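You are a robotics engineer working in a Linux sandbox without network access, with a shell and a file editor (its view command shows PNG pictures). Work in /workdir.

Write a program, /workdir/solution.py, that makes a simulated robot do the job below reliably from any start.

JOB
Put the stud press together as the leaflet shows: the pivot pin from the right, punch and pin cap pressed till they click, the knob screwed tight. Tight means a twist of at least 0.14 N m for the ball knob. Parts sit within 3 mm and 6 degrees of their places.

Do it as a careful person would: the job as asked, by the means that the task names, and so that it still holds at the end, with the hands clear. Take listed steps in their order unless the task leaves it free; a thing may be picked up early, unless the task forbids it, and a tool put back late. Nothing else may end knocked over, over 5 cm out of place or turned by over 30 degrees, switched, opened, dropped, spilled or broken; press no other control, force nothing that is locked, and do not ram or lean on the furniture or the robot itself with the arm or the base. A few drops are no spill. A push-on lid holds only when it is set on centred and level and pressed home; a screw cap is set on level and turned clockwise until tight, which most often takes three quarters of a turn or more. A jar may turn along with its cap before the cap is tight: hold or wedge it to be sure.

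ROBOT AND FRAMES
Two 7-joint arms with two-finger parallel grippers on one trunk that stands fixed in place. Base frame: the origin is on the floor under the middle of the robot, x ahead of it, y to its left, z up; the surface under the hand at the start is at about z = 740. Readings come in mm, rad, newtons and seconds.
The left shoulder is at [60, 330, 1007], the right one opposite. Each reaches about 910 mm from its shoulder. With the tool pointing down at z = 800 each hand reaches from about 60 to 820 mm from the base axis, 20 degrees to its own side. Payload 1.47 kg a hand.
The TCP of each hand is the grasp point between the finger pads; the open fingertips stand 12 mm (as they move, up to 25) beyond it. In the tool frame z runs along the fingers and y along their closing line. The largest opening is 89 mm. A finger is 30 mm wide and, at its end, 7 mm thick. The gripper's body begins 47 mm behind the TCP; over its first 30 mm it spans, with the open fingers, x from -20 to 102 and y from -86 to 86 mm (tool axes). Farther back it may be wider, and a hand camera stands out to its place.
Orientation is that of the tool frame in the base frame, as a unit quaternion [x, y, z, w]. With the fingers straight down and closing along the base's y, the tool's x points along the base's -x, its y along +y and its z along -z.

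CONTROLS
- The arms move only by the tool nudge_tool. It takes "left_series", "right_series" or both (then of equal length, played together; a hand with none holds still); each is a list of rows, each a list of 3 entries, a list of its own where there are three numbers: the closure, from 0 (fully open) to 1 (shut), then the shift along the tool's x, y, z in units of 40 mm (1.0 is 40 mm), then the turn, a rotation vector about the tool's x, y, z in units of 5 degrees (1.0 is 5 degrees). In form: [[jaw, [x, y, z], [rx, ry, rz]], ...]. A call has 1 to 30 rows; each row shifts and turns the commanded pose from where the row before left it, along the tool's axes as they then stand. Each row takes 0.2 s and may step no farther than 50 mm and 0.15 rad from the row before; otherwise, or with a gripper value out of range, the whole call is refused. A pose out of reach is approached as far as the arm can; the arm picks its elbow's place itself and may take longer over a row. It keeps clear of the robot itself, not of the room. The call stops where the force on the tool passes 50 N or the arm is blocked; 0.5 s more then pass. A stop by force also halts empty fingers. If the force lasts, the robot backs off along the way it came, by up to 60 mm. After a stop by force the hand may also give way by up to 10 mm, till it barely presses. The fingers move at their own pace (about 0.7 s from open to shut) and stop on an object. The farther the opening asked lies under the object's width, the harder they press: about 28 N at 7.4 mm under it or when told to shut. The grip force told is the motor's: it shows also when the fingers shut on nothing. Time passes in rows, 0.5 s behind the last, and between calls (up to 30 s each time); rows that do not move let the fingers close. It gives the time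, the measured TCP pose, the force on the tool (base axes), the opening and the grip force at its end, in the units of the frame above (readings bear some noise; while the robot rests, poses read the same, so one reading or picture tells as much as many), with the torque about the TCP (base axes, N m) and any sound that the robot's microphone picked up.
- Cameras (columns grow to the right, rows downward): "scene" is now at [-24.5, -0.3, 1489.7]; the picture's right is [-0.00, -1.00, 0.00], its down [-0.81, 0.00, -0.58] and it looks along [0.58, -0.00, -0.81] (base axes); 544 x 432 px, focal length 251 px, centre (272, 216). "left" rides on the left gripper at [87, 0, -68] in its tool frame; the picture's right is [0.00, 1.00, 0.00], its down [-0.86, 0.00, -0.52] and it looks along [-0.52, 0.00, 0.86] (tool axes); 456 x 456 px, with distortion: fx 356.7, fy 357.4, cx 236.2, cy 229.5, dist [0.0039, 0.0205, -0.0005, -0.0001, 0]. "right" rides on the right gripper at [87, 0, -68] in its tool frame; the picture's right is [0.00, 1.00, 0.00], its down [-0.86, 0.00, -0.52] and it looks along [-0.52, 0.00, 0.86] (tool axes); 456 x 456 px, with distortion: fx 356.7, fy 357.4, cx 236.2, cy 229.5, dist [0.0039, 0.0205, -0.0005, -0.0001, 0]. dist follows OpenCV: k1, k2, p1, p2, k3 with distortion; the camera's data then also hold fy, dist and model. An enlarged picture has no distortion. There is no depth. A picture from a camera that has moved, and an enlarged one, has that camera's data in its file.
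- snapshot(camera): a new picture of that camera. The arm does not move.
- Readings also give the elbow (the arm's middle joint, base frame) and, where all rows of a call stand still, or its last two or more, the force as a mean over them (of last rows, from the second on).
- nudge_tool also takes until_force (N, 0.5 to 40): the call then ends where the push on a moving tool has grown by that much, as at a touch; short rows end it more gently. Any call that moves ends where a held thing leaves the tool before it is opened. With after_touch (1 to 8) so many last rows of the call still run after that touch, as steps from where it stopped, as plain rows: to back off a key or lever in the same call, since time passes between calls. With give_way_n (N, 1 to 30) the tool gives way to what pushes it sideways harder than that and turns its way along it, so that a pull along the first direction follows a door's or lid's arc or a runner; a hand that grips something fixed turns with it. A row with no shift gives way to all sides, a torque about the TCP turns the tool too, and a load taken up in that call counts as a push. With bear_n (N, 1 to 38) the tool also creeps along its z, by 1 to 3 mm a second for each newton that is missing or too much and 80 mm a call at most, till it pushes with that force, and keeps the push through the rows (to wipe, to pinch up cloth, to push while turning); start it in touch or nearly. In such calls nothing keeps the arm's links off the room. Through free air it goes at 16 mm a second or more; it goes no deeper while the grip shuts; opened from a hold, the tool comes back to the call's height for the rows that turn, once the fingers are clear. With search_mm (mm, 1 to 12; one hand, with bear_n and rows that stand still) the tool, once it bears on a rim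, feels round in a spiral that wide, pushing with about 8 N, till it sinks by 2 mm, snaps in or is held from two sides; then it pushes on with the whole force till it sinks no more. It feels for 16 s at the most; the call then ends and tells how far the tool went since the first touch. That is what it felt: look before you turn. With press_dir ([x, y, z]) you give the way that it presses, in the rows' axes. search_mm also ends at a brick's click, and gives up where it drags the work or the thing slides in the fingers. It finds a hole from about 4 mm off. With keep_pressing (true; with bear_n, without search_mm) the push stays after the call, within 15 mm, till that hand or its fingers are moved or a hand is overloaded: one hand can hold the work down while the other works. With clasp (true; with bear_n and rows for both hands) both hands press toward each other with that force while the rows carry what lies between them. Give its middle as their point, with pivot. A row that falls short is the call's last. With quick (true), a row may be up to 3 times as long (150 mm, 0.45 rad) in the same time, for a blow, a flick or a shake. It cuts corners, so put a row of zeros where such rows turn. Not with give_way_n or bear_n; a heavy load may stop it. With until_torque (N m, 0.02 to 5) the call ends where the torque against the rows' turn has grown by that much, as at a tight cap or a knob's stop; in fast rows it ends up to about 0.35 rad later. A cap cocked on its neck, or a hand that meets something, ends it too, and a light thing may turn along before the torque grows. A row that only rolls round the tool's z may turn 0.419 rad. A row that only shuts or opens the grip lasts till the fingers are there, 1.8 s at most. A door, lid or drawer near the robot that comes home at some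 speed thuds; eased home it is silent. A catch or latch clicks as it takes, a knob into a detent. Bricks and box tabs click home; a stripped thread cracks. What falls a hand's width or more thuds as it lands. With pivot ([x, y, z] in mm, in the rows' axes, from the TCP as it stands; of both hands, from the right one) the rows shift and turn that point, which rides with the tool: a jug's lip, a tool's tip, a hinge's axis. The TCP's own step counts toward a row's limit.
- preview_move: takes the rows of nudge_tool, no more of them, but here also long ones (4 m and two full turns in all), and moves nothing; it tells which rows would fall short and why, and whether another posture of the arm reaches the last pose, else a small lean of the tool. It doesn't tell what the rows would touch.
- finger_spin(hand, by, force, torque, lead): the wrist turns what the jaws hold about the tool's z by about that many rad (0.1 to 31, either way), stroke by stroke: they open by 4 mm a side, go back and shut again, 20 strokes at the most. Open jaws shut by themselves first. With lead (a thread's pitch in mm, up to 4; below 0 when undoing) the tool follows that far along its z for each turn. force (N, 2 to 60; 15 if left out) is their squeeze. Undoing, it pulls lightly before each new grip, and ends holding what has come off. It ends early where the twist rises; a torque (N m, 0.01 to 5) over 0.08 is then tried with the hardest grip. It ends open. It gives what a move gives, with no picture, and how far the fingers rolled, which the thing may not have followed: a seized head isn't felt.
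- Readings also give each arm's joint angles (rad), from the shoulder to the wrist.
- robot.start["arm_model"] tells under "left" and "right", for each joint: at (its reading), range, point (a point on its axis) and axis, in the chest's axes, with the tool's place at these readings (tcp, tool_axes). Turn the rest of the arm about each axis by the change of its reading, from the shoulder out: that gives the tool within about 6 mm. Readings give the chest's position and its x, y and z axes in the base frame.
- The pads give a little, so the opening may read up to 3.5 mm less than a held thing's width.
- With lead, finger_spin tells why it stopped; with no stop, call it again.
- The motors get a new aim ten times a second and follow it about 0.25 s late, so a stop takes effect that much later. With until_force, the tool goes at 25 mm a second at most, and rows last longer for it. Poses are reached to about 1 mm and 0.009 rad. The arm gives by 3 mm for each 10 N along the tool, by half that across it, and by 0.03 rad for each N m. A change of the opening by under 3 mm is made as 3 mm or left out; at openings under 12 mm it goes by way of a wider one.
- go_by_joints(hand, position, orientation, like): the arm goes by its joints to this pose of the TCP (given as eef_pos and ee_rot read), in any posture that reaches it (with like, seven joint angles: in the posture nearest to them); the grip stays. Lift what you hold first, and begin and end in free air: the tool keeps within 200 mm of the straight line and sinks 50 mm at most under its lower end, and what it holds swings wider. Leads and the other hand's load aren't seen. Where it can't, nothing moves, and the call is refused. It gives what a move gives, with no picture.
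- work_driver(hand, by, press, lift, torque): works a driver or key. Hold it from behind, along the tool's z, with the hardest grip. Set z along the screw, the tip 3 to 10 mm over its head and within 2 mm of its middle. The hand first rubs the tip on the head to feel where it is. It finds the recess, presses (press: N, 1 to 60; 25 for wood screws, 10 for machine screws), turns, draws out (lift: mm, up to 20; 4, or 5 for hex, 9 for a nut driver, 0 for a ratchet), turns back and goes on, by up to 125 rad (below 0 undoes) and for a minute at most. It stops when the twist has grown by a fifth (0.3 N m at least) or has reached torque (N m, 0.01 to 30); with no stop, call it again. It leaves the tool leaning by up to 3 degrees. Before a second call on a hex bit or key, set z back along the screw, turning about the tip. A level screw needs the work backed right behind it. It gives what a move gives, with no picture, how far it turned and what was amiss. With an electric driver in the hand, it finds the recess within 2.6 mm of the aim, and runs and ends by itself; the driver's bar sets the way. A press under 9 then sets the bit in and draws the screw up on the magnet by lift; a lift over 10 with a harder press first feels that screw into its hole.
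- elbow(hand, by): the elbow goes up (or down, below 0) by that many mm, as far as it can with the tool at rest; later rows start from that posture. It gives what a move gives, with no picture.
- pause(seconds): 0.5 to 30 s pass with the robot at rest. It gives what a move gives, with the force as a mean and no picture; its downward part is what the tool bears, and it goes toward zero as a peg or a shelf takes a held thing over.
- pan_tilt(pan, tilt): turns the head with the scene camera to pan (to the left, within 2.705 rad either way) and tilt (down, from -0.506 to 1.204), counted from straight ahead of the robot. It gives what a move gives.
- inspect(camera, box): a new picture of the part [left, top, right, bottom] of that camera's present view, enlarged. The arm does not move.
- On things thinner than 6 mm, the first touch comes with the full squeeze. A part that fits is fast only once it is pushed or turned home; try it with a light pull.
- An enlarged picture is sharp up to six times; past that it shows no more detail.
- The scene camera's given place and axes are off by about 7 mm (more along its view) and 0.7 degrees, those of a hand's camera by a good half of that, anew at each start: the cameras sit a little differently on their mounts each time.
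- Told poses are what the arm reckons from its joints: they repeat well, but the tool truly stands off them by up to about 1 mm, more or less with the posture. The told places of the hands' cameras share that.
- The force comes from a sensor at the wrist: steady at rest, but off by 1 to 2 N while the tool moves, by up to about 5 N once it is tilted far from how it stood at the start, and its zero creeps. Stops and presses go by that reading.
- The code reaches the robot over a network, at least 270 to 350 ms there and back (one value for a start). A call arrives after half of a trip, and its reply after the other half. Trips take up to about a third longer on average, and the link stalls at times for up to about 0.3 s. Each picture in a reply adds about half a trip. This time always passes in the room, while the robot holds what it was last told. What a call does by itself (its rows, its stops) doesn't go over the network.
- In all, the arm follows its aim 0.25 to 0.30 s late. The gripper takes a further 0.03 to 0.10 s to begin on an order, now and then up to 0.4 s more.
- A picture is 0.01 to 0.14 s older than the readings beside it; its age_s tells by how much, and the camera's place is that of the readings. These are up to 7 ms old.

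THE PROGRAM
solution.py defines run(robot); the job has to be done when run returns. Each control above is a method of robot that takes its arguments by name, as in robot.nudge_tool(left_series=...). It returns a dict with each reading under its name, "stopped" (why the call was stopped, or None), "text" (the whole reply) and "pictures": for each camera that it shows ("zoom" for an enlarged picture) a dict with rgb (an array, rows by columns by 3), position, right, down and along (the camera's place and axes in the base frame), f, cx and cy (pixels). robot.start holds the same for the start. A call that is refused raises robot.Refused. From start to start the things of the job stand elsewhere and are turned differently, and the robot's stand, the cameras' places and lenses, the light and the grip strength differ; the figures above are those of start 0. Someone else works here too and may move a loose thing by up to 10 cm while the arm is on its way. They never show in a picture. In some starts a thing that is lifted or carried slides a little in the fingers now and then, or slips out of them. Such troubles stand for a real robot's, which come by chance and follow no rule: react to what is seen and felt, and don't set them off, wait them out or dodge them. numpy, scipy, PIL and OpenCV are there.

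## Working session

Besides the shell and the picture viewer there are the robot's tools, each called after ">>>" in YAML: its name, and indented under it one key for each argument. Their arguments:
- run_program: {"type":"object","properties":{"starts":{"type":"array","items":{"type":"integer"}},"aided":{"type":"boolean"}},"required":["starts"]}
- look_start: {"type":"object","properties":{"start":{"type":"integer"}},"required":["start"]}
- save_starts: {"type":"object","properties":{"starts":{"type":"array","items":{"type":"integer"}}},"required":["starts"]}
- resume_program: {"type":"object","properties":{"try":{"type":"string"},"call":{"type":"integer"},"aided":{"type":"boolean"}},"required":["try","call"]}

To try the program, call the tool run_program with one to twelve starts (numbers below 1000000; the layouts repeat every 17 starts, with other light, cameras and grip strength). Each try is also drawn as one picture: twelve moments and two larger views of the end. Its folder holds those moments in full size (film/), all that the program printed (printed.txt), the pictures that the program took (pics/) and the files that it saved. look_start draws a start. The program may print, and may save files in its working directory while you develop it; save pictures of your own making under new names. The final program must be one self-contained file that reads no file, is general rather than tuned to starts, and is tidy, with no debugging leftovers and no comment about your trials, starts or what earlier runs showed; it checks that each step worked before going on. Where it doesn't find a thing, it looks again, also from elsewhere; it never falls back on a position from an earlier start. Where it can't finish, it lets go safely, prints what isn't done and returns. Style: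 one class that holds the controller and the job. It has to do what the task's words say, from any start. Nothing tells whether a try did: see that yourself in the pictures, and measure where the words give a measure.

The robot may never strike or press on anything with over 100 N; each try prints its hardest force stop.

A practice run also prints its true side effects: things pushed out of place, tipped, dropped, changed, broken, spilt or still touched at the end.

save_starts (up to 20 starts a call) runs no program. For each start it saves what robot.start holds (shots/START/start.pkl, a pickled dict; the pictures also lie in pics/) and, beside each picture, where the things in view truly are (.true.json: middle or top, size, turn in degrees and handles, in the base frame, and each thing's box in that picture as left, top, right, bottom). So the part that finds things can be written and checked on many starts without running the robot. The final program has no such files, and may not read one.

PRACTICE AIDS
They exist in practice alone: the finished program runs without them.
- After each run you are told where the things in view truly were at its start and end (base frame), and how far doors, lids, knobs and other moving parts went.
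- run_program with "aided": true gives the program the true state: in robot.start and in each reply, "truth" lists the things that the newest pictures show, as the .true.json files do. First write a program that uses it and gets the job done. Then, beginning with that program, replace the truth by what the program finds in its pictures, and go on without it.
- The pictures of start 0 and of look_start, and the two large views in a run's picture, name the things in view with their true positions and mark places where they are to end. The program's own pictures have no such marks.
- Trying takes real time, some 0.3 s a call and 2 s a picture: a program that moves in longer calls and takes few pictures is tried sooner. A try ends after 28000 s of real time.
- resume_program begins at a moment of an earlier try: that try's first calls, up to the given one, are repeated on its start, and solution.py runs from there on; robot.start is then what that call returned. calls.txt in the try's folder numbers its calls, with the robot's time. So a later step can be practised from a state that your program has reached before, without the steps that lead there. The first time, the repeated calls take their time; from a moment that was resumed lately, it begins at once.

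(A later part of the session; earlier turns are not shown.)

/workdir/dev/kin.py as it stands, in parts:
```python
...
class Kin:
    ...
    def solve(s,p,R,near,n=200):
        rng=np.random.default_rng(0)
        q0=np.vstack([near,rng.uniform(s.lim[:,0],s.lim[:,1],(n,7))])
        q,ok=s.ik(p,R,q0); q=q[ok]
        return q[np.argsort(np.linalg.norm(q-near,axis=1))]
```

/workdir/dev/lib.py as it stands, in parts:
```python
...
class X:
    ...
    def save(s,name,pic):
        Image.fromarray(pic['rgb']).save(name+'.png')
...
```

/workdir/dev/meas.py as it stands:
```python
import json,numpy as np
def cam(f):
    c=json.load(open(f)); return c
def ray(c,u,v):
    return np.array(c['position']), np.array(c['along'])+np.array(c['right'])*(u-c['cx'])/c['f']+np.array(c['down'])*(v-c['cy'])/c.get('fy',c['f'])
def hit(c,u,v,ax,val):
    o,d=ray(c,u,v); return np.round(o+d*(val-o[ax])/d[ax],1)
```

```bash
cd /workdir
mkdir -p src; cat > dev/vis0.py <<'E'
import json,glob,numpy as np,cv2
from scipy.spatial.transform import Rotation as Rot
from scipy.ndimage import map_coordinates
from PIL import Image
def pose(p=(0,0,0),r=(0,0,0)):
    T=np.eye(4); T[:3,:3]=Rot.from_rotvec(np.radians(r)).as_matrix(); T[:3,3]=p; return T
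def carry(T,p): return p@T[:3,:3].T+T[:3,3]
inv=np.linalg.inv
def box(x,y,z): 
    b=np.array([x,y,z],float); return ('box',pose(b.mean(1)),np.abs(b[:,1]-b[:,0])/2)
def lathe(prof,T=np.eye(4)): return ('lathe',T,np.array(prof,float))  # (z,r), z rising on the outside
def solids(shapes,T=np.eye(4)):
    out=[]
    for k,S,d in shapes:
        if k=='box': out.append(('box',T@S,d))
        else:
            for (z0,r0),(z1,r1) in zip(d,d[1:]):
                if z1>z0: out.append(('cyl',T@S@pose((0,0,(z0+z1)/2)),np.array([min(r0,r1)]*2+[(z1-z0)/2])))
    return out
def hidden(pts,eye,sol):
    h=np.zeros(len(pts),bool)
    for k,T,half in sol:
        Ti=inv(T); o=carry(Ti,pts); d=carry(Ti,eye)-o+1e-9; e=half-0.3
        a=(-e-o)/d;b=(e-o)/d; lo=np.minimum(a,b);hi=np.maximum(a,b)
        if k=='cyl':
            A=(d[:,:2]**2).sum(1);B=(o[:,:2]*d[:,:2]).sum(1);C=(o[:,:2]**2).sum(1)-e[0]**2
            D=B*B-A*C; s=np.sqrt(np.maximum(D,0))
            lo[:,0]=lo[:,1]=(-B-s)/A; hi[:,0]=hi[:,1]=(-B+s)/A
        h|=np.maximum(lo.max(1),0)<np.minimum(hi.min(1),1)
    return h
def outline(shapes,eye,n=16):
    P=[];Tn=[];V=[]
    t=(np.arange(n)+.5)/n
    for k,S,d in shapes:
        e=carry(inv(S),eye); p=[];g=[];v=[]
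        if k=='box':
            for ax in range(3):
                for s1 in(-1,1):
                    for s2 in(-1,1):
                        q=np.zeros((n,3)); q[:,ax]=(2*t-1)*d[ax]; q[:,(ax+1)%3]=s1*d[(ax+1)%3]; q[:,(ax+2)%3]=s2*d[(ax+2)%3]
                        p.append(q); g.append(np.tile(np.eye(3)[ax],(n,1))); v.append(np.full(n,s1*e[(ax+1)%3]>d[(ax+1)%3] or s2*e[(ax+2)%3]>d[(ax+2)%3]))
        else:
            a=np.arange(3*n)*2*np.pi/(3*n); c=np.c_[np.cos(a),np.sin(a),0*a]
            seg=np.diff(d,axis=0); seg/=np.linalg.norm(seg,axis=1)[:,None]
            for i,(z,r) in enumerate(d):
                if r==0: continue
                q=c*r+[0,0,z]; f=np.zeros(len(a),bool)
                for dz,dr in seg[max(i-1,0):i+1]: f|=((c*dz+[0,0,-dr])*(e-q)).sum(1)>0
                p.append(q);g.append(np.c_[-c[:,1],c[:,0],0*a]);v.append(f)
            for (z0,r0),(z1,r1) in zip(d,d[1:]):
                if z1-z0>2.5:
                    cs=(r0+(r1-r0)/(z1-z0)*(e[2]-z0))/np.hypot(*e[:2])
                    for s in(-1,1):
                        b=np.arctan2(e[1],e[0])+s*np.arccos(np.clip(cs,-1,1)); u=np.array([np.cos(b),np.sin(b),0])
                        q0=u*r0+[0,0,z0];q1=u*r1+[0,0,z1]
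                        p.append(q0+t[:,None]*(q1-q0));g.append(np.tile((q1-q0)/np.linalg.norm(q1-q0),(n,1)));v.append(np.full(n,abs(cs)<1))
        P.append(carry(S,np.vstack(p)));Tn.append(np.vstack(g)@S[:3,:3].T);V.append(np.concatenate(v))
    return np.vstack(P),np.vstack(Tn),np.concatenate(V)
def load(f):
    c=json.load(open(f[:-4]+'.json')); rgb=np.array(Image.open(f).convert('RGB'))
    if 'dist' in c:
        K=np.array([[c['f'],0,c['cx']],[0,c['fy'],c['cy']],[0,0,1]]);K2=K.copy();K2[1,1]=c['f']
        rgb=cv2.undistort(rgb,K,np.array(c['dist'],float),None,K2)
    T=np.eye(4);T[:3,:3]=Rot.from_matrix(np.array([c['right'],c['down'],c['along']]).T).as_matrix();T[:3,3]=c['position']
    return dict(T=T,f=c['f'],c=np.array([c['cx'],c['cy']])-0.5,rgb=rgb,img=cv2.GaussianBlur(np.sqrt(rgb.astype(np.float32))*16,(0,0),0.8),name=f)
def proj(v,T,p):
    q=carry(T,p); return q[:,:2]/q[:,2:]*v['f']+v['c']
def search(v,u,nrm,R):
    s=np.arange(-R-1,R+1.1,0.5); tan=nrm[:,::-1]*[1,-1]
    prof=0
    for k in(-2,0,2):
        xy=(u[:,None]+nrm[:,None]*s[None,:,None]+tan[:,None]*k).astype(np.float32)
        prof=prof+cv2.remap(v['img'],xy[...,0],xy[...,1],cv2.INTER_CUBIC,borderMode=cv2.BORDER_REPLICATE)/3
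    g=np.linalg.norm(prof[:,2:]-prof[:,:-2],axis=2); s=s[1:-1]
    pk=(g[:,1:-1]>=g[:,:-2])&(g[:,1:-1]>g[:,2:])
    sc=pk*np.minimum(g[:,1:-1],12)*np.exp(-0.5*(s[1:-1]/(0.6*R))**2)
    i=sc.argmax(1)+1; r=np.arange(len(u)); a,b,c=g[r,i-1],g[r,i],g[r,i+1]
    return s[i]+0.25*(a-c)/np.minimum(a-2*b+c,-1e-6),np.where(sc.max(1)>0,b,0)
def fit(model,views,x0,sig,reach=(12,8,5,3,2,2),occl=lambda x:[]):
    """model(x,v)->(shapes, T cam<-model)"""
    x=np.array(x0,float); sig=np.array(sig,float)
    for R in reach:
        H=np.diag(1/sig**2);b=-(x-x0)/sig**2;res=[]
        for v in views:
            sh,T=model(x,v); eye=inv(T)[:3,3]; P,G,V=outline(sh,eye)
            u=proj(v,T,P); h,w=v['rgb'].shape[:2]
            V&=(u[:,0]>3)&(u[:,0]<w-4)&(u[:,1]>3)&(u[:,1]<h-4)&(carry(T,P)[:,2]>30)
            V[V]=~hidden(P[V],eye,solids(sh)+occl(x))
            v['u']=u[V]
            if V.sum()<3: continue
            t=proj(v,T,P[V]+G[V]*.1)-u[V]; t/=np.linalg.norm(t,axis=1)[:,None]; n=t[:,::-1]*[1,-1]
            d,g=search(v,u[V],n,R); J=[]
            for i in range(len(x)):
                y=x.copy();y[i]+=0.01; s2,T2=model(y,v); P2=outline(s2,eye)[0]
                J.append(((proj(v,T2,P2[V])-u[V])*n).sum(1)/0.01)
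            J=np.array(J).T; wt=np.clip((g-2)/6,0,1)/(1+(d/(0.3*R))**2)
            H+=J.T@(J*wt[:,None]);b+=J.T@(wt*d);res.append(np.median(abs(d[g>4])) if (g>4).any() else 9)
        x+=np.linalg.solve(H,b)
    return x,np.sqrt(np.diag(inv(H))),np.round(res,2)
def draw(views,out,cols=4,z=1):
    ims=[]
    for v in views:
        m=cv2.resize(v['rgb'],None,fx=z,fy=z,interpolation=cv2.INTER_CUBIC)
        for u in v['u']: cv2.circle(m,tuple(np.round(((u+.5)*z-.5)*4).astype(int)),2,(255,0,255),-1,cv2.LINE_AA,2)
        ims.append(cv2.resize(m,(456*z,456*z)))
    while len(ims)%cols: ims.append(ims[0]*0)
    Image.fromarray(np.vstack([np.hstack(ims[i:i+cols]) for i in range(0,len(ims),cols)])).save(out)
E
cat > dev/fit1.py <<'E'
import sys; sys.path.insert(0,'dev')
from vis0 import *
P=dict(ox=470,oy=10,seatr=18,seatz=802,seath=7,plate=787,gr=18,g0=871,g1=908,gh=11.5,gb=9.5,f0=22,f1=55,fy=13.5,fi=5.8,fz=966,hx=38,hz=954,hr=4.4,wx=49.5,wz=957,shx=28,shz=944,
 hx0=-45,hx1=110,hy=-195,hw=15,hz1=791,bx0=-135,bx1=145,by=245)
names=list(P)
def shapes(p):
    s=[lathe([(p['plate'],p['seatr']),(p['seatz'],p['seatr']),(p['seatz'],p['seath'])]),
       lathe([(p['g0'],0),(p['g0'],p['gr']),(p['g1'],p['gr']),(p['g1'],p['gh'])]),
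       box((p['f0'],p['f1']),(p['fi'],p['fy']),(905,p['fz'])),box((p['f0'],p['f1']),(-p['fy'],-p['fi']),(905,p['fz'])),
       box((p['wx'],p['f1']),(-p['fi'],p['fi']),(905,p['wz'])),box((p['shx'],p['wx']),(-p['fi'],p['fi']),(905,p['shz'])),
       lathe([(p['fy'],p['hr']+1),(p['fy'],p['hr'])],pose((p['hx'],0,p['hz']),(90,0,0)))[:2]+(np.array([(p['fy'],p['hr']),(p['fy'],0)]),),
       box((p['hx0'],p['hx1']),(p['hy']-p['hw'],p['hy']+p['hw']),(749,p['hz1'])),
       box((p['bx0'],p['bx1']),(-p['by'],p['by']),(740,749))]
    return s
def occl(x): return solids([box((10,100),(-13.5,13.5),(868,904)),box((55,105),(-14,14),(787,880)),box((-28,110),(-37,37),(771,786.5)),box((-105,125),(-55,55),(749,771))])
def model(x,v):
    p=dict(zip(names,x[6:])); D=pose(x[:3],x[3:6])
    return shapes(p), inv(v['T']@D)@pose((p['ox'],p['oy'],0))
fs=[f'runs/005_start10/pics/{n}.png' for n in '006_zoom 007_zoom 008_zoom 015_zoom 016_zoom 017_zoom 018_zoom'.split()]+[f'runs/006_start10/pics/{n}.png' for n in '004_right 011_right 012_zoom 015_zoom 020_zoom 022_zoom 024_zoom 019_right 005_zoom'.split()]
views=[load(f) for f in fs]
x0=np.array([-1,-4.5,0,0,0,0]+[P[n] for n in names],float)
x0[:3]=[1,-4,0]
if __name__=='__main__':
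    # coarse: search camera shift
    best=[]
    for dx in np.arange(-8,8.1,1.):
      for dy in np.arange(-8,8.1,1.):
        x=x0.copy();x[:2]=dx,dy;s=0
        for v in views[:7]+views[9:11]:
            if 'g' not in v:
                im=cv2.GaussianBlur(v['img'],(0,0),1.5); v['g']=np.minimum(np.sqrt((cv2.Sobel(im,5,1,0)**2+cv2.Sobel(im,5,0,1)**2).sum(2))/8,8)
                sh,T=model(x0,v);eye=inv(T)[:3,3];Q,G,V=outline(sh[:4],eye);V[V]=~hidden(Q[V],eye,solids(sh));v['Q']=Q[V]
            u=proj(v,model(x,v)[1],v['Q']).round().astype(int);k=(u>=0).all(1)&(u<456).all(1);s+=v['g'][u[k,1],u[k,0]].sum()
        best.append((s,dx,dy))
    print(sorted(best)[-3:]); x0[:2]=max(best)[1:]
    sig=[3]*3+[.4]*3+[0.01]*len(names)
    x,sd,res=fit(model,views,x0,sig,(14,10,6),occl); print(x[:6].round(2),res)
    sig=[3]*3+[.4]*3+[1.5 if n not in('fz','hz1','oy','hy') else .3 for n in names]
    x,sd,res=fit(model,views,x,sig,(10,8,6,4,3,2,2),occl); print(x[:6].round(2),res)
    print({n:(float(round(a,2)),float(round(b,2))) for n,a,b in zip(names,x[6:],sd[6:])})
    np.save('dev/x1.npy',x); draw(views,'m1.png')
E
time python3 dev/fit1.py
```

```text
[(np.float32(6088.9463), np.float64(1.0), np.float64(-4.0)), (np.float32(6132.565), np.float64(3.0), np.float64(-4.0)), (np.float32(6185.376), np.float64(2.0), np.float64(-4.0))]
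[ 2.94 -1.9  -1.8   0.32 -0.26 -0.22] [0.66 3.5  1.75 0.63 1.87 2.87 2.93 0.88 1.15 2.25 1.85 0.37 5.19 4.04
 0.89 2.17]
[ 5.17 -0.61 -1.43  0.29 -0.46 -0.06] [0.33 0.75 0.73 0.55 0.82 0.77 0.92 0.27 0.42 0.64 0.51 0.26 0.23 0.19
 0.26 0.25]
{'ox': (471.16, 0.05), 'oy': (11.52, 0.02), 'seatr': (17.8, 0.03), 'seatz': (799.93, 0.07), 'seath': (6.95, 0.05), 'plate': (786.73, 0.29), 'gr': (17.92, 0.03), 'g0': (868.93, 0.1), 'g1': (906.05, 0.05), 'gh': (11.02, 0.05), 'gb': (9.5, 1.5), 'f0': (22.41, 0.05), 'f1': (56.03, 0.05), 'fy': (14.45, 0.02), 'fi': (6.59, 0.01), 'fz': (964.3, 0.05), 'hx': (38.24, 0.07), 'hz': (952.47, 0.07), 'hr': (4.27, 0.04), 'wx': (48.8, 0.06), 'wz': (957.25, 0.06), 'shx': (29.73, 0.08), 'shz': (942.64, 0.09), 'hx0': (-44.23, 0.05), 'hx1': (114.77, 0.07), 'hy': (-195.43, 0.04), 'hw': (15.86, 0.04), 'hz1': (790.55, 0.06), 'bx0': (-133.4, 0.22), 'bx1': (143.89, 0.15), 'by': (245.05, 0.11)}
real	0m15.927s
user	0m17.876s
sys	0m0.329s
```

View /workdir/m1.png

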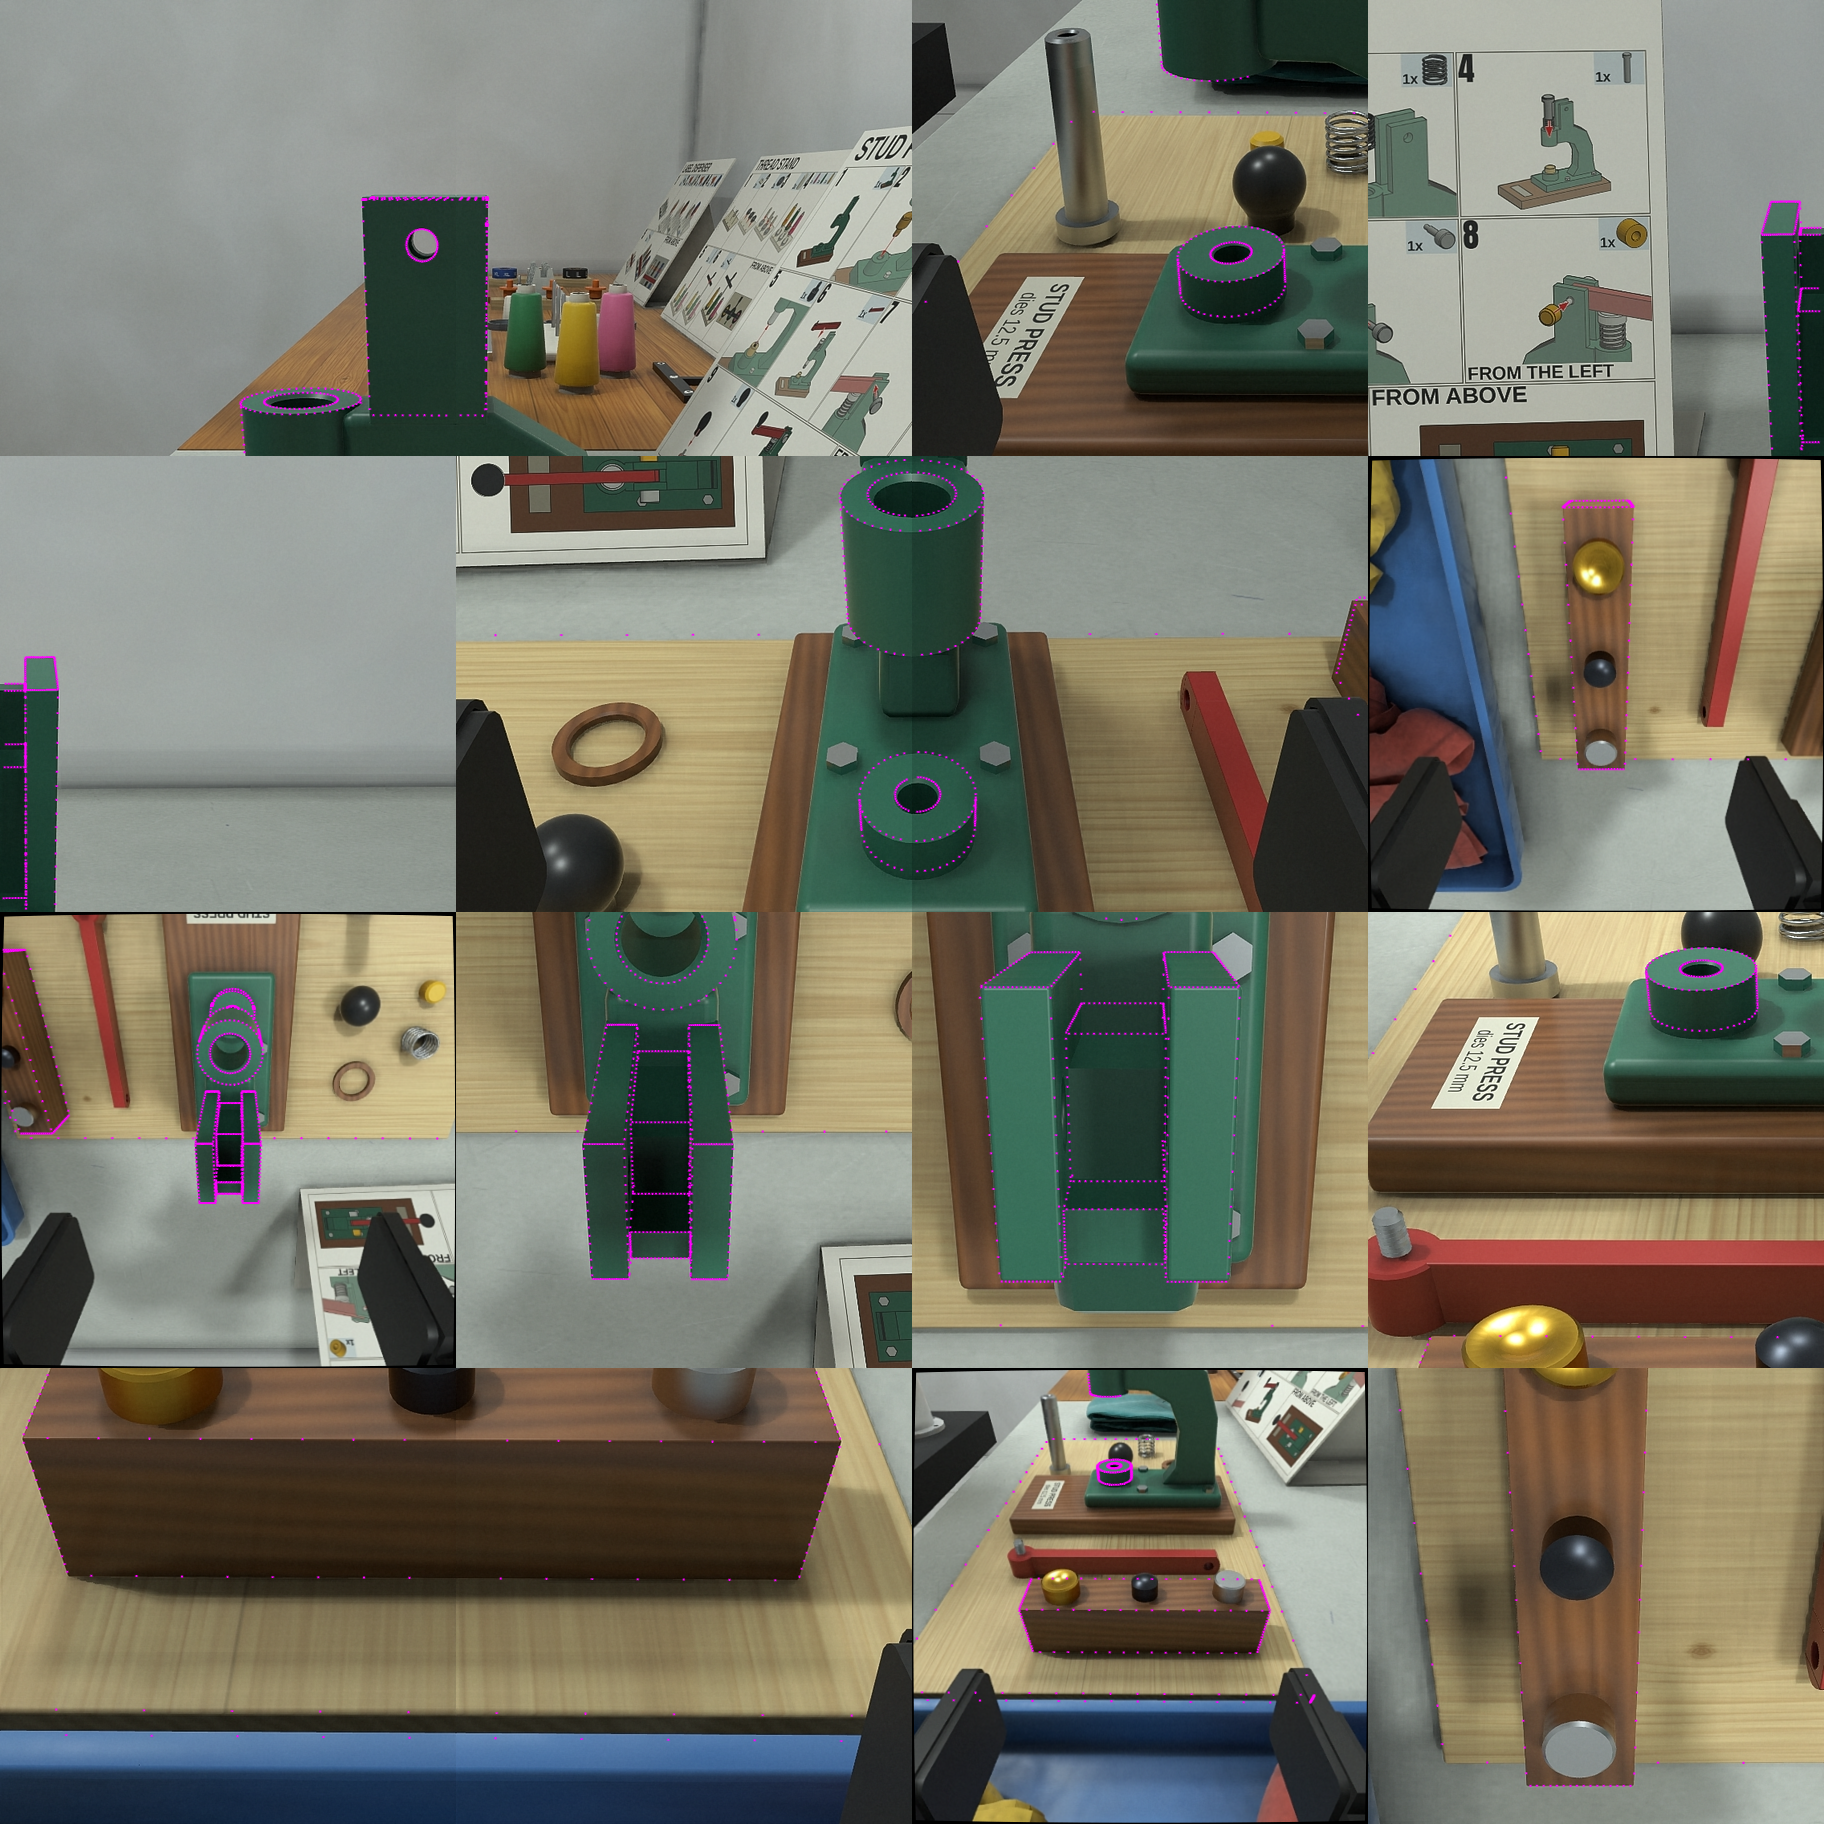

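```bash
cd /workdir; cat > dev/fit2.py <<'E'
import sys; sys.path.insert(0,'dev')
from fit1 import *
import fit1
x1=np.load('dev/x1.npy')
groups=[]
for v in views:
    for i,g in enumerate(groups):
        if np.linalg.norm(g-v['T'][:3,3])<3: v['grp']=i;break
    else: v['grp']=len(groups);groups.append(v['T'][:3,3])
N=len(names)
def model(x,v):
    p=dict(zip(names,x[6:])); D=pose(x[:3],x[3:6]); g=x[6+N+6*v['grp']:][:6]
    return shapes(p), inv(v['T']@D@pose((0,0,0),g[3:]))@pose((p['ox']-g[0],p['oy']-g[1],-g[2]))
x0=np.r_[x1,np.zeros(6*len(groups))]
for n,a in dict(ox=470,oy=10,fz=966,hz1=791,hy=-195).items(): x0[6+names.index(n)]=a
for n in 'seatz plate g0 g1 hz wz shz'.split(): x0[6+names.index(n)]+=1.5
x0[6+names.index('plate')]=785
x0[6+N::6]=-1.1;x0[7+N::6]=-1.5;x0[8+N::6]=1.4
sig=[3]*3+[.4]*3+[2 if n not in('fz','hz1','oy','hy','ox') else .05 for n in names]+[.5,.5,.5,.04,.04,.04]*len(groups)
x,sd,res=fit(model,views,x0,sig,(8,6,4,3,2,2),occl); print(x[:6].round(2),res)
print({n:float(round(a,2)) for n,a,b in zip(names,x[6:],sd[6:])})
print(np.c_[groups,x[6+N:].reshape(-1,6)].round(2))
E
time python3 dev/fit2.py 2>&1 | sed 's/e+0[0-9]//'
```

```text
[ 4.34 -0.16 -2.05  0.4  -0.26  0.03] [0.24 0.34 0.15 0.36 0.4  0.4  0.22 0.26 0.28 0.35 0.38 0.16 0.13 0.09
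 0.26 0.14]
{'ox': 470.01, 'oy': 9.99, 'seatr': 17.89, 'seatz': 801.24, 'seath': 7.12, 'plate': 785.0, 'gr': 17.96, 'g0': 870.34, 'g1': 907.41, 'gh': 11.21, 'gb': 9.5, 'f0': 22.28, 'f1': 56.02, 'fy': 14.53, 'fi': 6.6, 'fz': 965.99, 'hx': 38.0, 'hz': 953.76, 'hr': 4.28, 'wx': 48.72, 'wz': 959.14, 'shx': 29.74, 'shz': 943.0, 'hx0': -45.03, 'hx1': 114.86, 'hy': -195.0, 'hw': 15.88, 'hz1': 790.98, 'bx0': -134.31, 'bx1': 144.07, 'by': 244.7}
[[ 5.2070 -2.7210e+02  9.6910e+02 -1.4300e+00 -1.6400e+00  1.0200e+00
  -0.0000 -3.0000e-02  1.0000e-02]
 [ 2.6350  1.0300e+01  1.0234e+03 -7.4000e-01 -1.1600e+00  1.4500e+00
   2.0000e-02  8.0000e-02  3.0000e-02]
 [ 4.1450 -1.8500e+02  9.6740e+02 -1.6100e+00 -1.1300e+00  1.0800e+00
   3.0000e-02  1.0000e-02 -1.0000e-02]
 [ 4.1450  1.0400e+01  1.0978e+03 -1.0700e+00 -1.2000e+00  1.5500e+00
   5.0000e-02  1.0000e-02  3.0000e-02]
 [ 4.8360  1.0900e+01  1.0966e+03 -1.2800e+00 -1.1700e+00  1.8000e+00
  -5.0000e-02 -4.0000e-02 -2.0000e-02]
 [ 5.0600 -3.6250e+02  9.4520e+02 -1.4500e+00 -1.5000e+00  1.0200e+00
  -5.0000e-02 -3.0000e-02 -3.0000e-02]]
real	0m14.126s
user	0m21.717s
sys	0m0.094s
```

```bash
cd /workdir
python3 - <<'E'
import sys; sys.path.insert(0,'dev')
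from meas import *
from scipy.spatial.transform import Rotation as Rot
D=[4.34,-0.16,-2.05,0.4,-0.26,0.03]
def th(f,p,q,u,v,ax,val):
    c=cam('runs/009_start10/pics/'+f+'.json'); C=np.array([c['right'],c['down'],c['along']]).T
    o=np.array(c['position'])+C@D[:3]+[-1.2,-1.3,1.3]; d=C@Rot.from_rotvec(np.radians(D[3:])).as_matrix()@[(u-c['cx'])/c['f'],(v-c['cy'])/c['f'],1]
    R=Rot.from_quat(q).as_matrix()
    o=R.T@(o-np.array(p)); d=R.T@d
    return np.round(o+d*(val-o[ax])/d[ax],1)
p=[380.4,19.9,1030.5];q=[0.964,0.001,0,0.267]
for n,u,v,y in [('pad tipL',595-456,370,15),('pad tipR',752-456,370,15),('pad rootL',595-456,172,15),('back tip',672-456,337,21),('backL',632-456,300,21),('link L',604-456,50,20),('link R',743-456,50,20)]:
    print(n,th('009_zoom',p,q,u,v,1,y),end='; ')
for n,u,v,y in [('body botL',1081-912,280,45),('body botR',1195-912,275,45),('body topL',1048-912,55,20),('body topR',1212-912,55,20),('box tl',1003-912,124,20),('box bl',1003-912,207,20),('box r',1060-912,207,20),('cam a',1326-912,173,12),('cam b',1286-912,232,12),('cam c',1330-912,253,-12),('stalk',1210-912,113,0),('stalk',1208-912,137,0)]:
    print(n,th('010_zoom',p,q,u,v,1,y),end='; ')
for n,u,v,y in [('cam far',372,157,12),('fl L',188,30,0),('fl R',279,30,0),('knob',237,33,50)]:
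    print(n,th('008_right',p,q,u,v,1,y),end='; ')
p=[380.0,20.1,1029.9];q=[0.683,-0.68,0.191,0.189]
print('\nfront')
for f,ox,oy,pts in [('014_zoom',1368,0,[('tipL out',1551,354,15),('tipL in',1564,354,15),('tipR in',1617,354,15),('back',1536,331,8),('knuckle',1446,190,5),('pivot',1541,243,15),('body L',1463,150,15),('body bot',1590,180,20),('box',1545,91,90),('box',1630,91,90)]),
  ('017_zoom',456,456,[('tipL',558,778,15),('tipR',800,778,15),('knuckle',473,582,5),('pivot',543,667,15)]),
  ('021_zoom',1368,456,[('tipL',1525,806,15),('knuckle',1420,628,5),('pivot',1508,694,15)]),
  ('024_zoom',456,912,[('tipL',670,1264,15),('knuckle',556,1112,5),('pivot',654,1153,15)])]:
    for n,u,v,x in pts: print(f[:3],n,th(f,p,q,u-ox,v-oy,0,x),end='; ')
E
```

```text
pad tipL [-15.4  15.   24.8]; pad tipR [16.4 15.  24.8]; pad rootL [-15.4  15.  -15.3]; back tip [ 0.3 21.  17.2]; backL [-7.7 21.   9.8]; link L [-13.2  20.  -39.8]; link R [ 14.5  20.  -39.7]; body botL [-17.5  45.  -47.4]; body botR [ 27.   45.  -49.3]; body topL [ -33.8   20.  -146.8]; body topR [  37.    20.  -146.7]; box tl [ -53.2   20.  -117. ]; box bl [-53.2  20.  -81.1]; box r [-28.7  20.  -81.1]; cam a [ 88.5  12.  -97.7]; cam b [ 70.7  12.  -71.5]; cam c [ 97.8 -12.  -65.2]; stalk [  38.6    0.  -128.7]; stalk [  37.6    0.  -117.5]; cam far [108.7  12.  -83.8]; fl L [ -36.2    0.  -190. ]; fl R [  37.9    0.  -189.9]; knob [   3.5   50.  -159.6]; 
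front
014 tipL out [15.  15.3 23.7]; 014 tipL in [15.  10.1 23.7]; 014 tipR in [ 15.  -11.4  23.8]; 014 back [ 8.  22.  15.4]; 014 knuckle [  5.   59.9 -43.6]; 014 pivot [ 15.   19.2 -21.3]; 014 body L [ 15.   50.7 -59.2]; 014 body bot [ 20.   -0.8 -46.4]; 014 box [ 90.   11.8 -67.4]; 014 box [ 90.  -13.3 -67.3]; 017 tipL [15.  48.1 10.5]; 017 tipR [ 15. -50.  11.]; 017 knuckle [  5.   85.4 -70.7]; 017 pivot [ 15.   54.  -34.5]; 021 tipL [15.  25.8 22. ]; 021 knuckle [  5.   70.7 -51.3]; 021 pivot [ 15.   32.5 -23.4]; 024 tipL [15.   2.7 22.9]; 024 knuckle [  5.   50.6 -39.4]; 024 pivot [ 15.    9.  -22.1]; 
```

```bash
cd /workdir
python3 - <<'E'
import sys; sys.path.insert(0,'dev')
from vis0 import *
ims=[]
for f,b,z in [('005_start10/pics/008_zoom',(115,15,245,255),3),('005_start10/pics/008_zoom',(300,100,456,245),4),('006_start10/pics/020_zoom',(0,280,160,440),4),('006_start10/pics/021_zoom',(120,310,300,456),4),('006_start10/pics/031_zoom',(170,100,340,300),3),('006_start10/pics/032_zoom',(0,0,456,456),1.5)]:
    m=Image.open('runs/'+f+'.png').crop(b); m=m.resize((int(m.width*z),int(m.height*z)),Image.LANCZOS); ims.append(m)
W=Image.new('RGB',(1700,1400))
for m,p in zip(ims,[(0,0),(400,0),(1030,0),(0,730),(730,730),(1240,730)]): W.paste(m,p)
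W.save('m1.png')
E
```

```text
(no output)
```

View /workdir/m1.png

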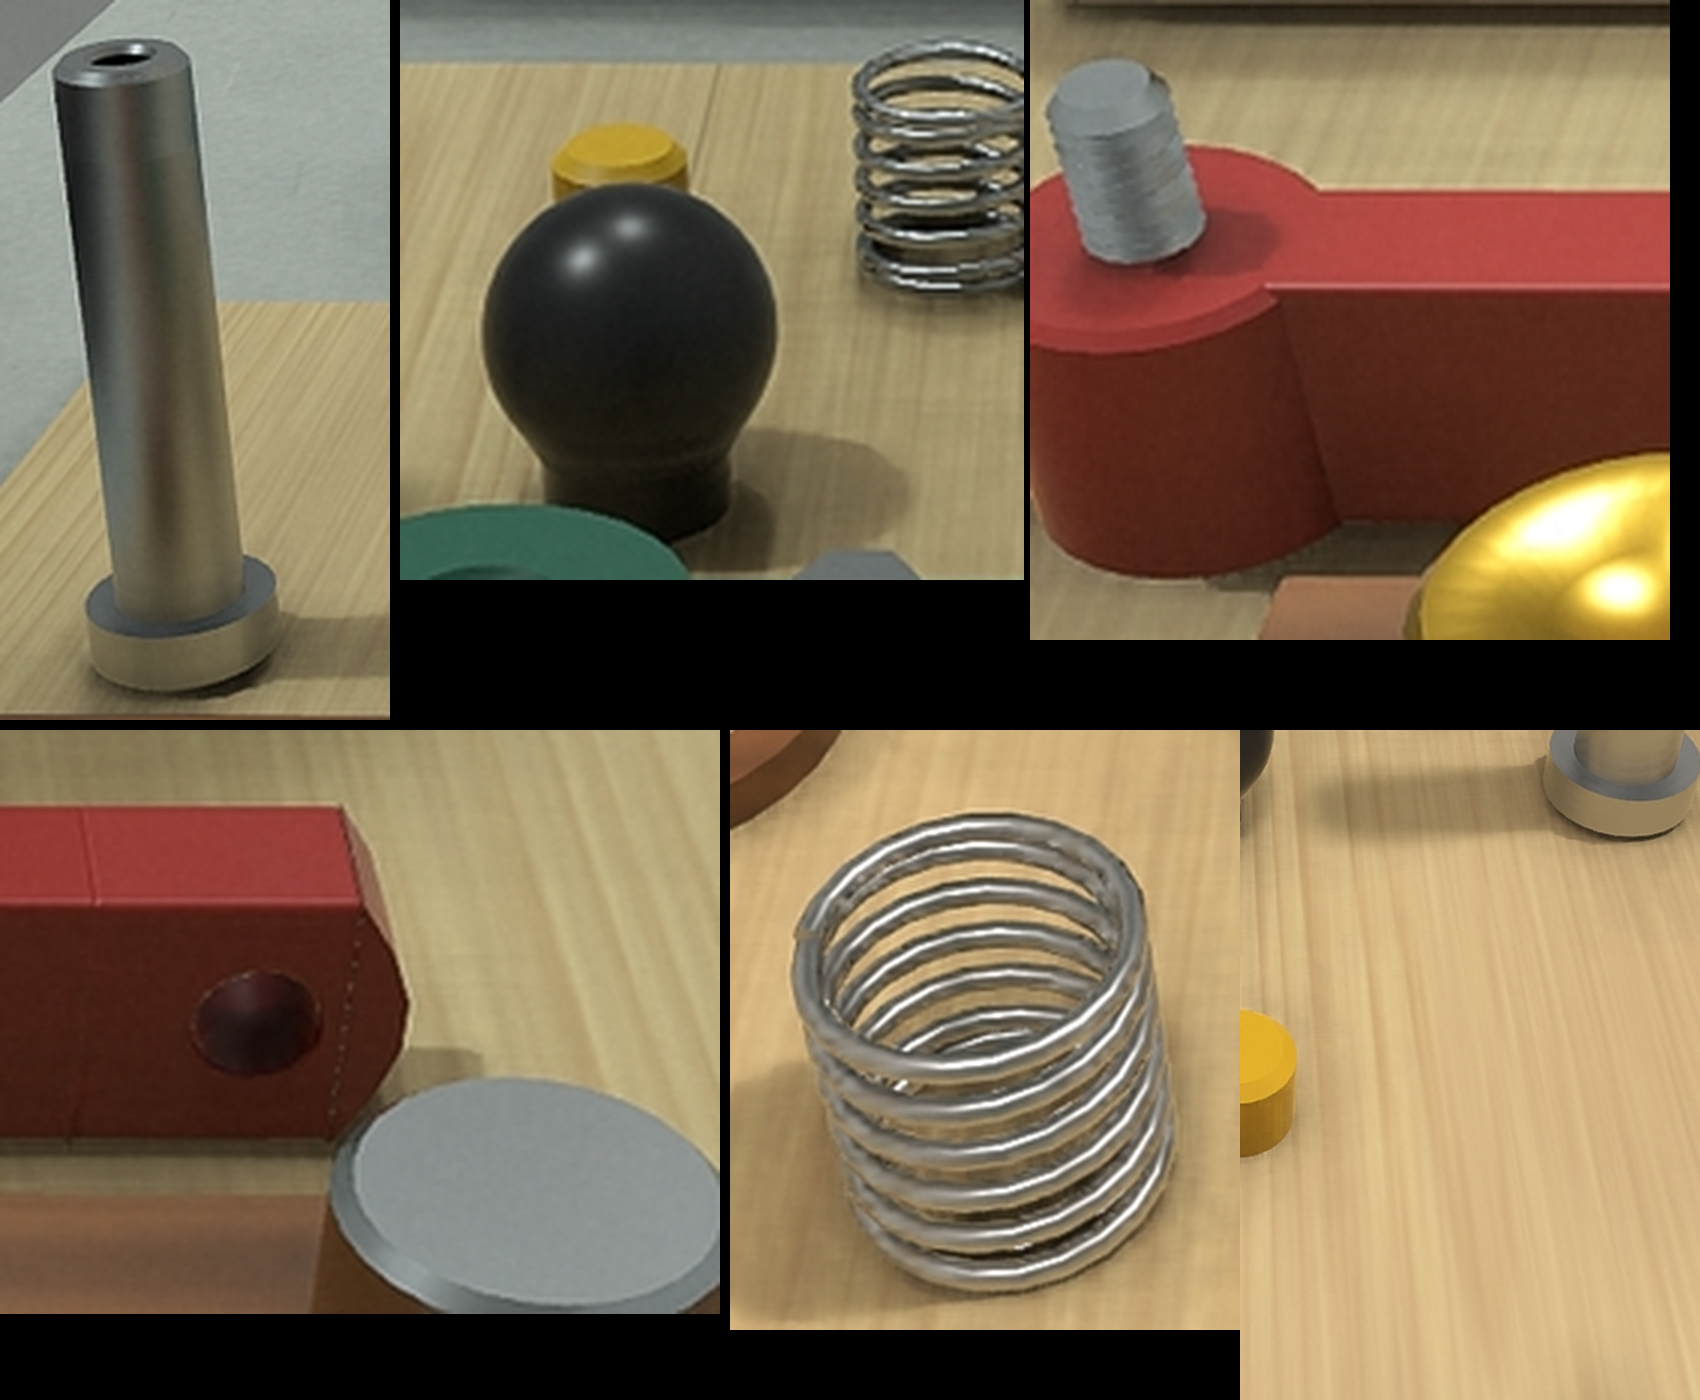

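```bash
cd /workdir; cat > dev/fit3.py <<'E'
import sys; sys.path.insert(0,'dev')
from vis0 import *
D=pose([4.34,-0.16,-2.05],[0.4,-0.26,0.03])
off={'005_start10/pics/008_zoom':(-1.43,-1.64,1.02),'005_start10/pics/009_zoom':(-1.43,-1.64,1.02),'005_start10/pics/017_zoom':(-.74,-1.16,1.45),'005_start10/pics/018_zoom':(-.74,-1.16,1.45),
'006_start10/pics/004_right':(-1.6,-1.13,1.08),'006_start10/pics/005_zoom':(-1.6,-1.13,1.08),'006_start10/pics/007_right':(-1.5,-1.13,1.08),'006_start10/pics/011_right':(-1.07,-1.2,1.55)}
for n in '019_right 020_zoom 021_zoom 022_zoom 024_zoom'.split(): off['006_start10/pics/'+n]=(-1.45,-1.5,1.02)
views=[]
for n,o in off.items():
    v=load('runs/'+n+'.png'); v['T']=pose(np.array(o)-[470,10,749])@v['T']@D; views.append(v)
world=solids([box((10,100),(-13.5,13.5),(119,158)),box((55,105),(-14,14),(36,130)),box((-28,110),(-37,37),(22,36)),box((-105,125),(-55,55),(0,22)),box((-45,115),(-211,-179),(0,42)),lathe([(36,18),(52.3,18)]),lathe([(121,18),(158,18)])])
def run(P,sh,at,fix=(),ex=[]):
    names=list(P)
    def model(x,v):
        p=dict(zip(names,x)); return sh(p),inv(v['T'])@at(p)
    x0=np.array(list(P.values()),float)
    def oc(x):
        T=inv(at(dict(zip(names,x)))); return [(k,T@S,h) for k,S,h in world+ex]
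    x,sd,res=fit(model,views,x0,[.2 if n in fix else 1 for n in names],(5,4,3,2,2,1.5),oc)
    print({n:float(round(a,2)) for n,a in zip(names,x)})
run(dict(x=-85,y=105,r=9.5,hr=14,hh=9,L=96,c=1.5,ho=4.5),lambda p:[lathe([(0,0),(0,p['hr']-1),(1,p['hr']),(p['hh'],p['hr']),(p['hh'],p['r']),(p['L']-p['c'],p['r']),(p['L'],p['r']-p['c']),(p['L'],p['ho'])])],lambda p:pose((p['x'],p['y'],0)),('x','y','L'))
run(dict(x=-20,y=-195,r=12,h=12,c=1),lambda p:[lathe([(0,p['r']),(p['h']-p['c'],p['r']),(p['h'],p['r']-p['c']),(p['h'],0)])],lambda p:pose((p['x'],p['y'],42)),('x','y'))
run(dict(x=35,y=-195,r=9,h=11),lambda p:[lathe([(0,p['r']),(p['h'],p['r']),(14,0)])],lambda p:pose((p['x'],p['y'],42)),('x','y'))
run(dict(x=90,y=-195,r=10,h=13,c=1),lambda p:[lathe([(0,p['r']),(p['h']-p['c'],p['r']),(p['h'],p['r']-p['c']),(p['h'],0)])],lambda p:pose((p['x'],p['y'],42)),('x','y'))
run(dict(x=-12,y=180,r=9,h=15,c=1.5),lambda p:[lathe([(0,p['r']),(p['h']-p['c'],p['r']),(p['h'],p['r']-p['c']),(p['h'],0)])],lambda p:pose((p['x'],p['y'],0)),('x','y'),solids([lathe([(8,15),(38,15)],pose((-2,112,0)))]))
run(dict(x=-2,y=112,r=17,h=22,n=11,nh=6),lambda p:[lathe([(0,p['n']),(p['nh'],p['n'])]+[(p['h']+p['r']*np.sin(a),p['r']*np.cos(a)) for a in np.radians([-40,-20,0,20,40,60])])],lambda p:pose((p['x'],p['y'],0)),('x','y'))
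run(dict(x=-76,y=-115,w=6,h=20,L=165,e=7,br=12,sr=4,sh=32,hr=4.3,hz=10,hx=165),lambda p:[box((10,p['L']+p['e']),(-p['w'],p['w']),(0,p['h'])),lathe([(0,p['br']),(p['h']-1,p['br']),(p['h'],p['br']-1),(p['h'],p['sr']),(p['sh']-1,p['sr']),(p['sh'],p['sr']-1),(p['sh'],0)]),lathe([(p['w'],p['hr']),(p['w'],0)],pose((p['hx'],0,p['hz']),(90,0,0)))],lambda p:pose((p['x'],p['y'],0)),('L',),solids([lathe([(42,12),(54,12)],pose((-20,-195,0))),lathe([(42,10),(55,10)],pose((90,-195,0)))]))
draw([v for v in views if len(v['u'])>20],'m1.png',4)
E
python3 dev/fit3.py
```

```text
{'x': -84.8, 'y': 105.26, 'r': 9.44, 'hr': 13.87, 'hh': 10.12, 'L': 96.19, 'c': 1.37, 'ho': 4.37}
{'x': -20.04, 'y': -195.04, 'r': 11.93, 'h': 12.3, 'c': 0.99}
{'x': 35.04, 'y': -195.14, 'r': 8.7, 'h': 10.79}
{'x': 90.16, 'y': -195.11, 'r': 9.96, 'h': 13.31, 'c': 0.96}
{'x': -11.69, 'y': 180.17, 'r': 8.78, 'h': 15.18, 'c': 2.01}
{'x': -1.77, 'y': 112.67, 'r': 16.92, 'h': 21.91, 'n': 10.73, 'nh': 5.25}
{'x': -75.11, 'y': -115.16, 'w': 5.9, 'h': 20.4, 'L': 164.96, 'e': 5.97, 'br': 11.92, 'sr': 4.02, 'sh': 32.2, 'hr': 4.17, 'hz': 10.23, 'hx': 165.33}
```

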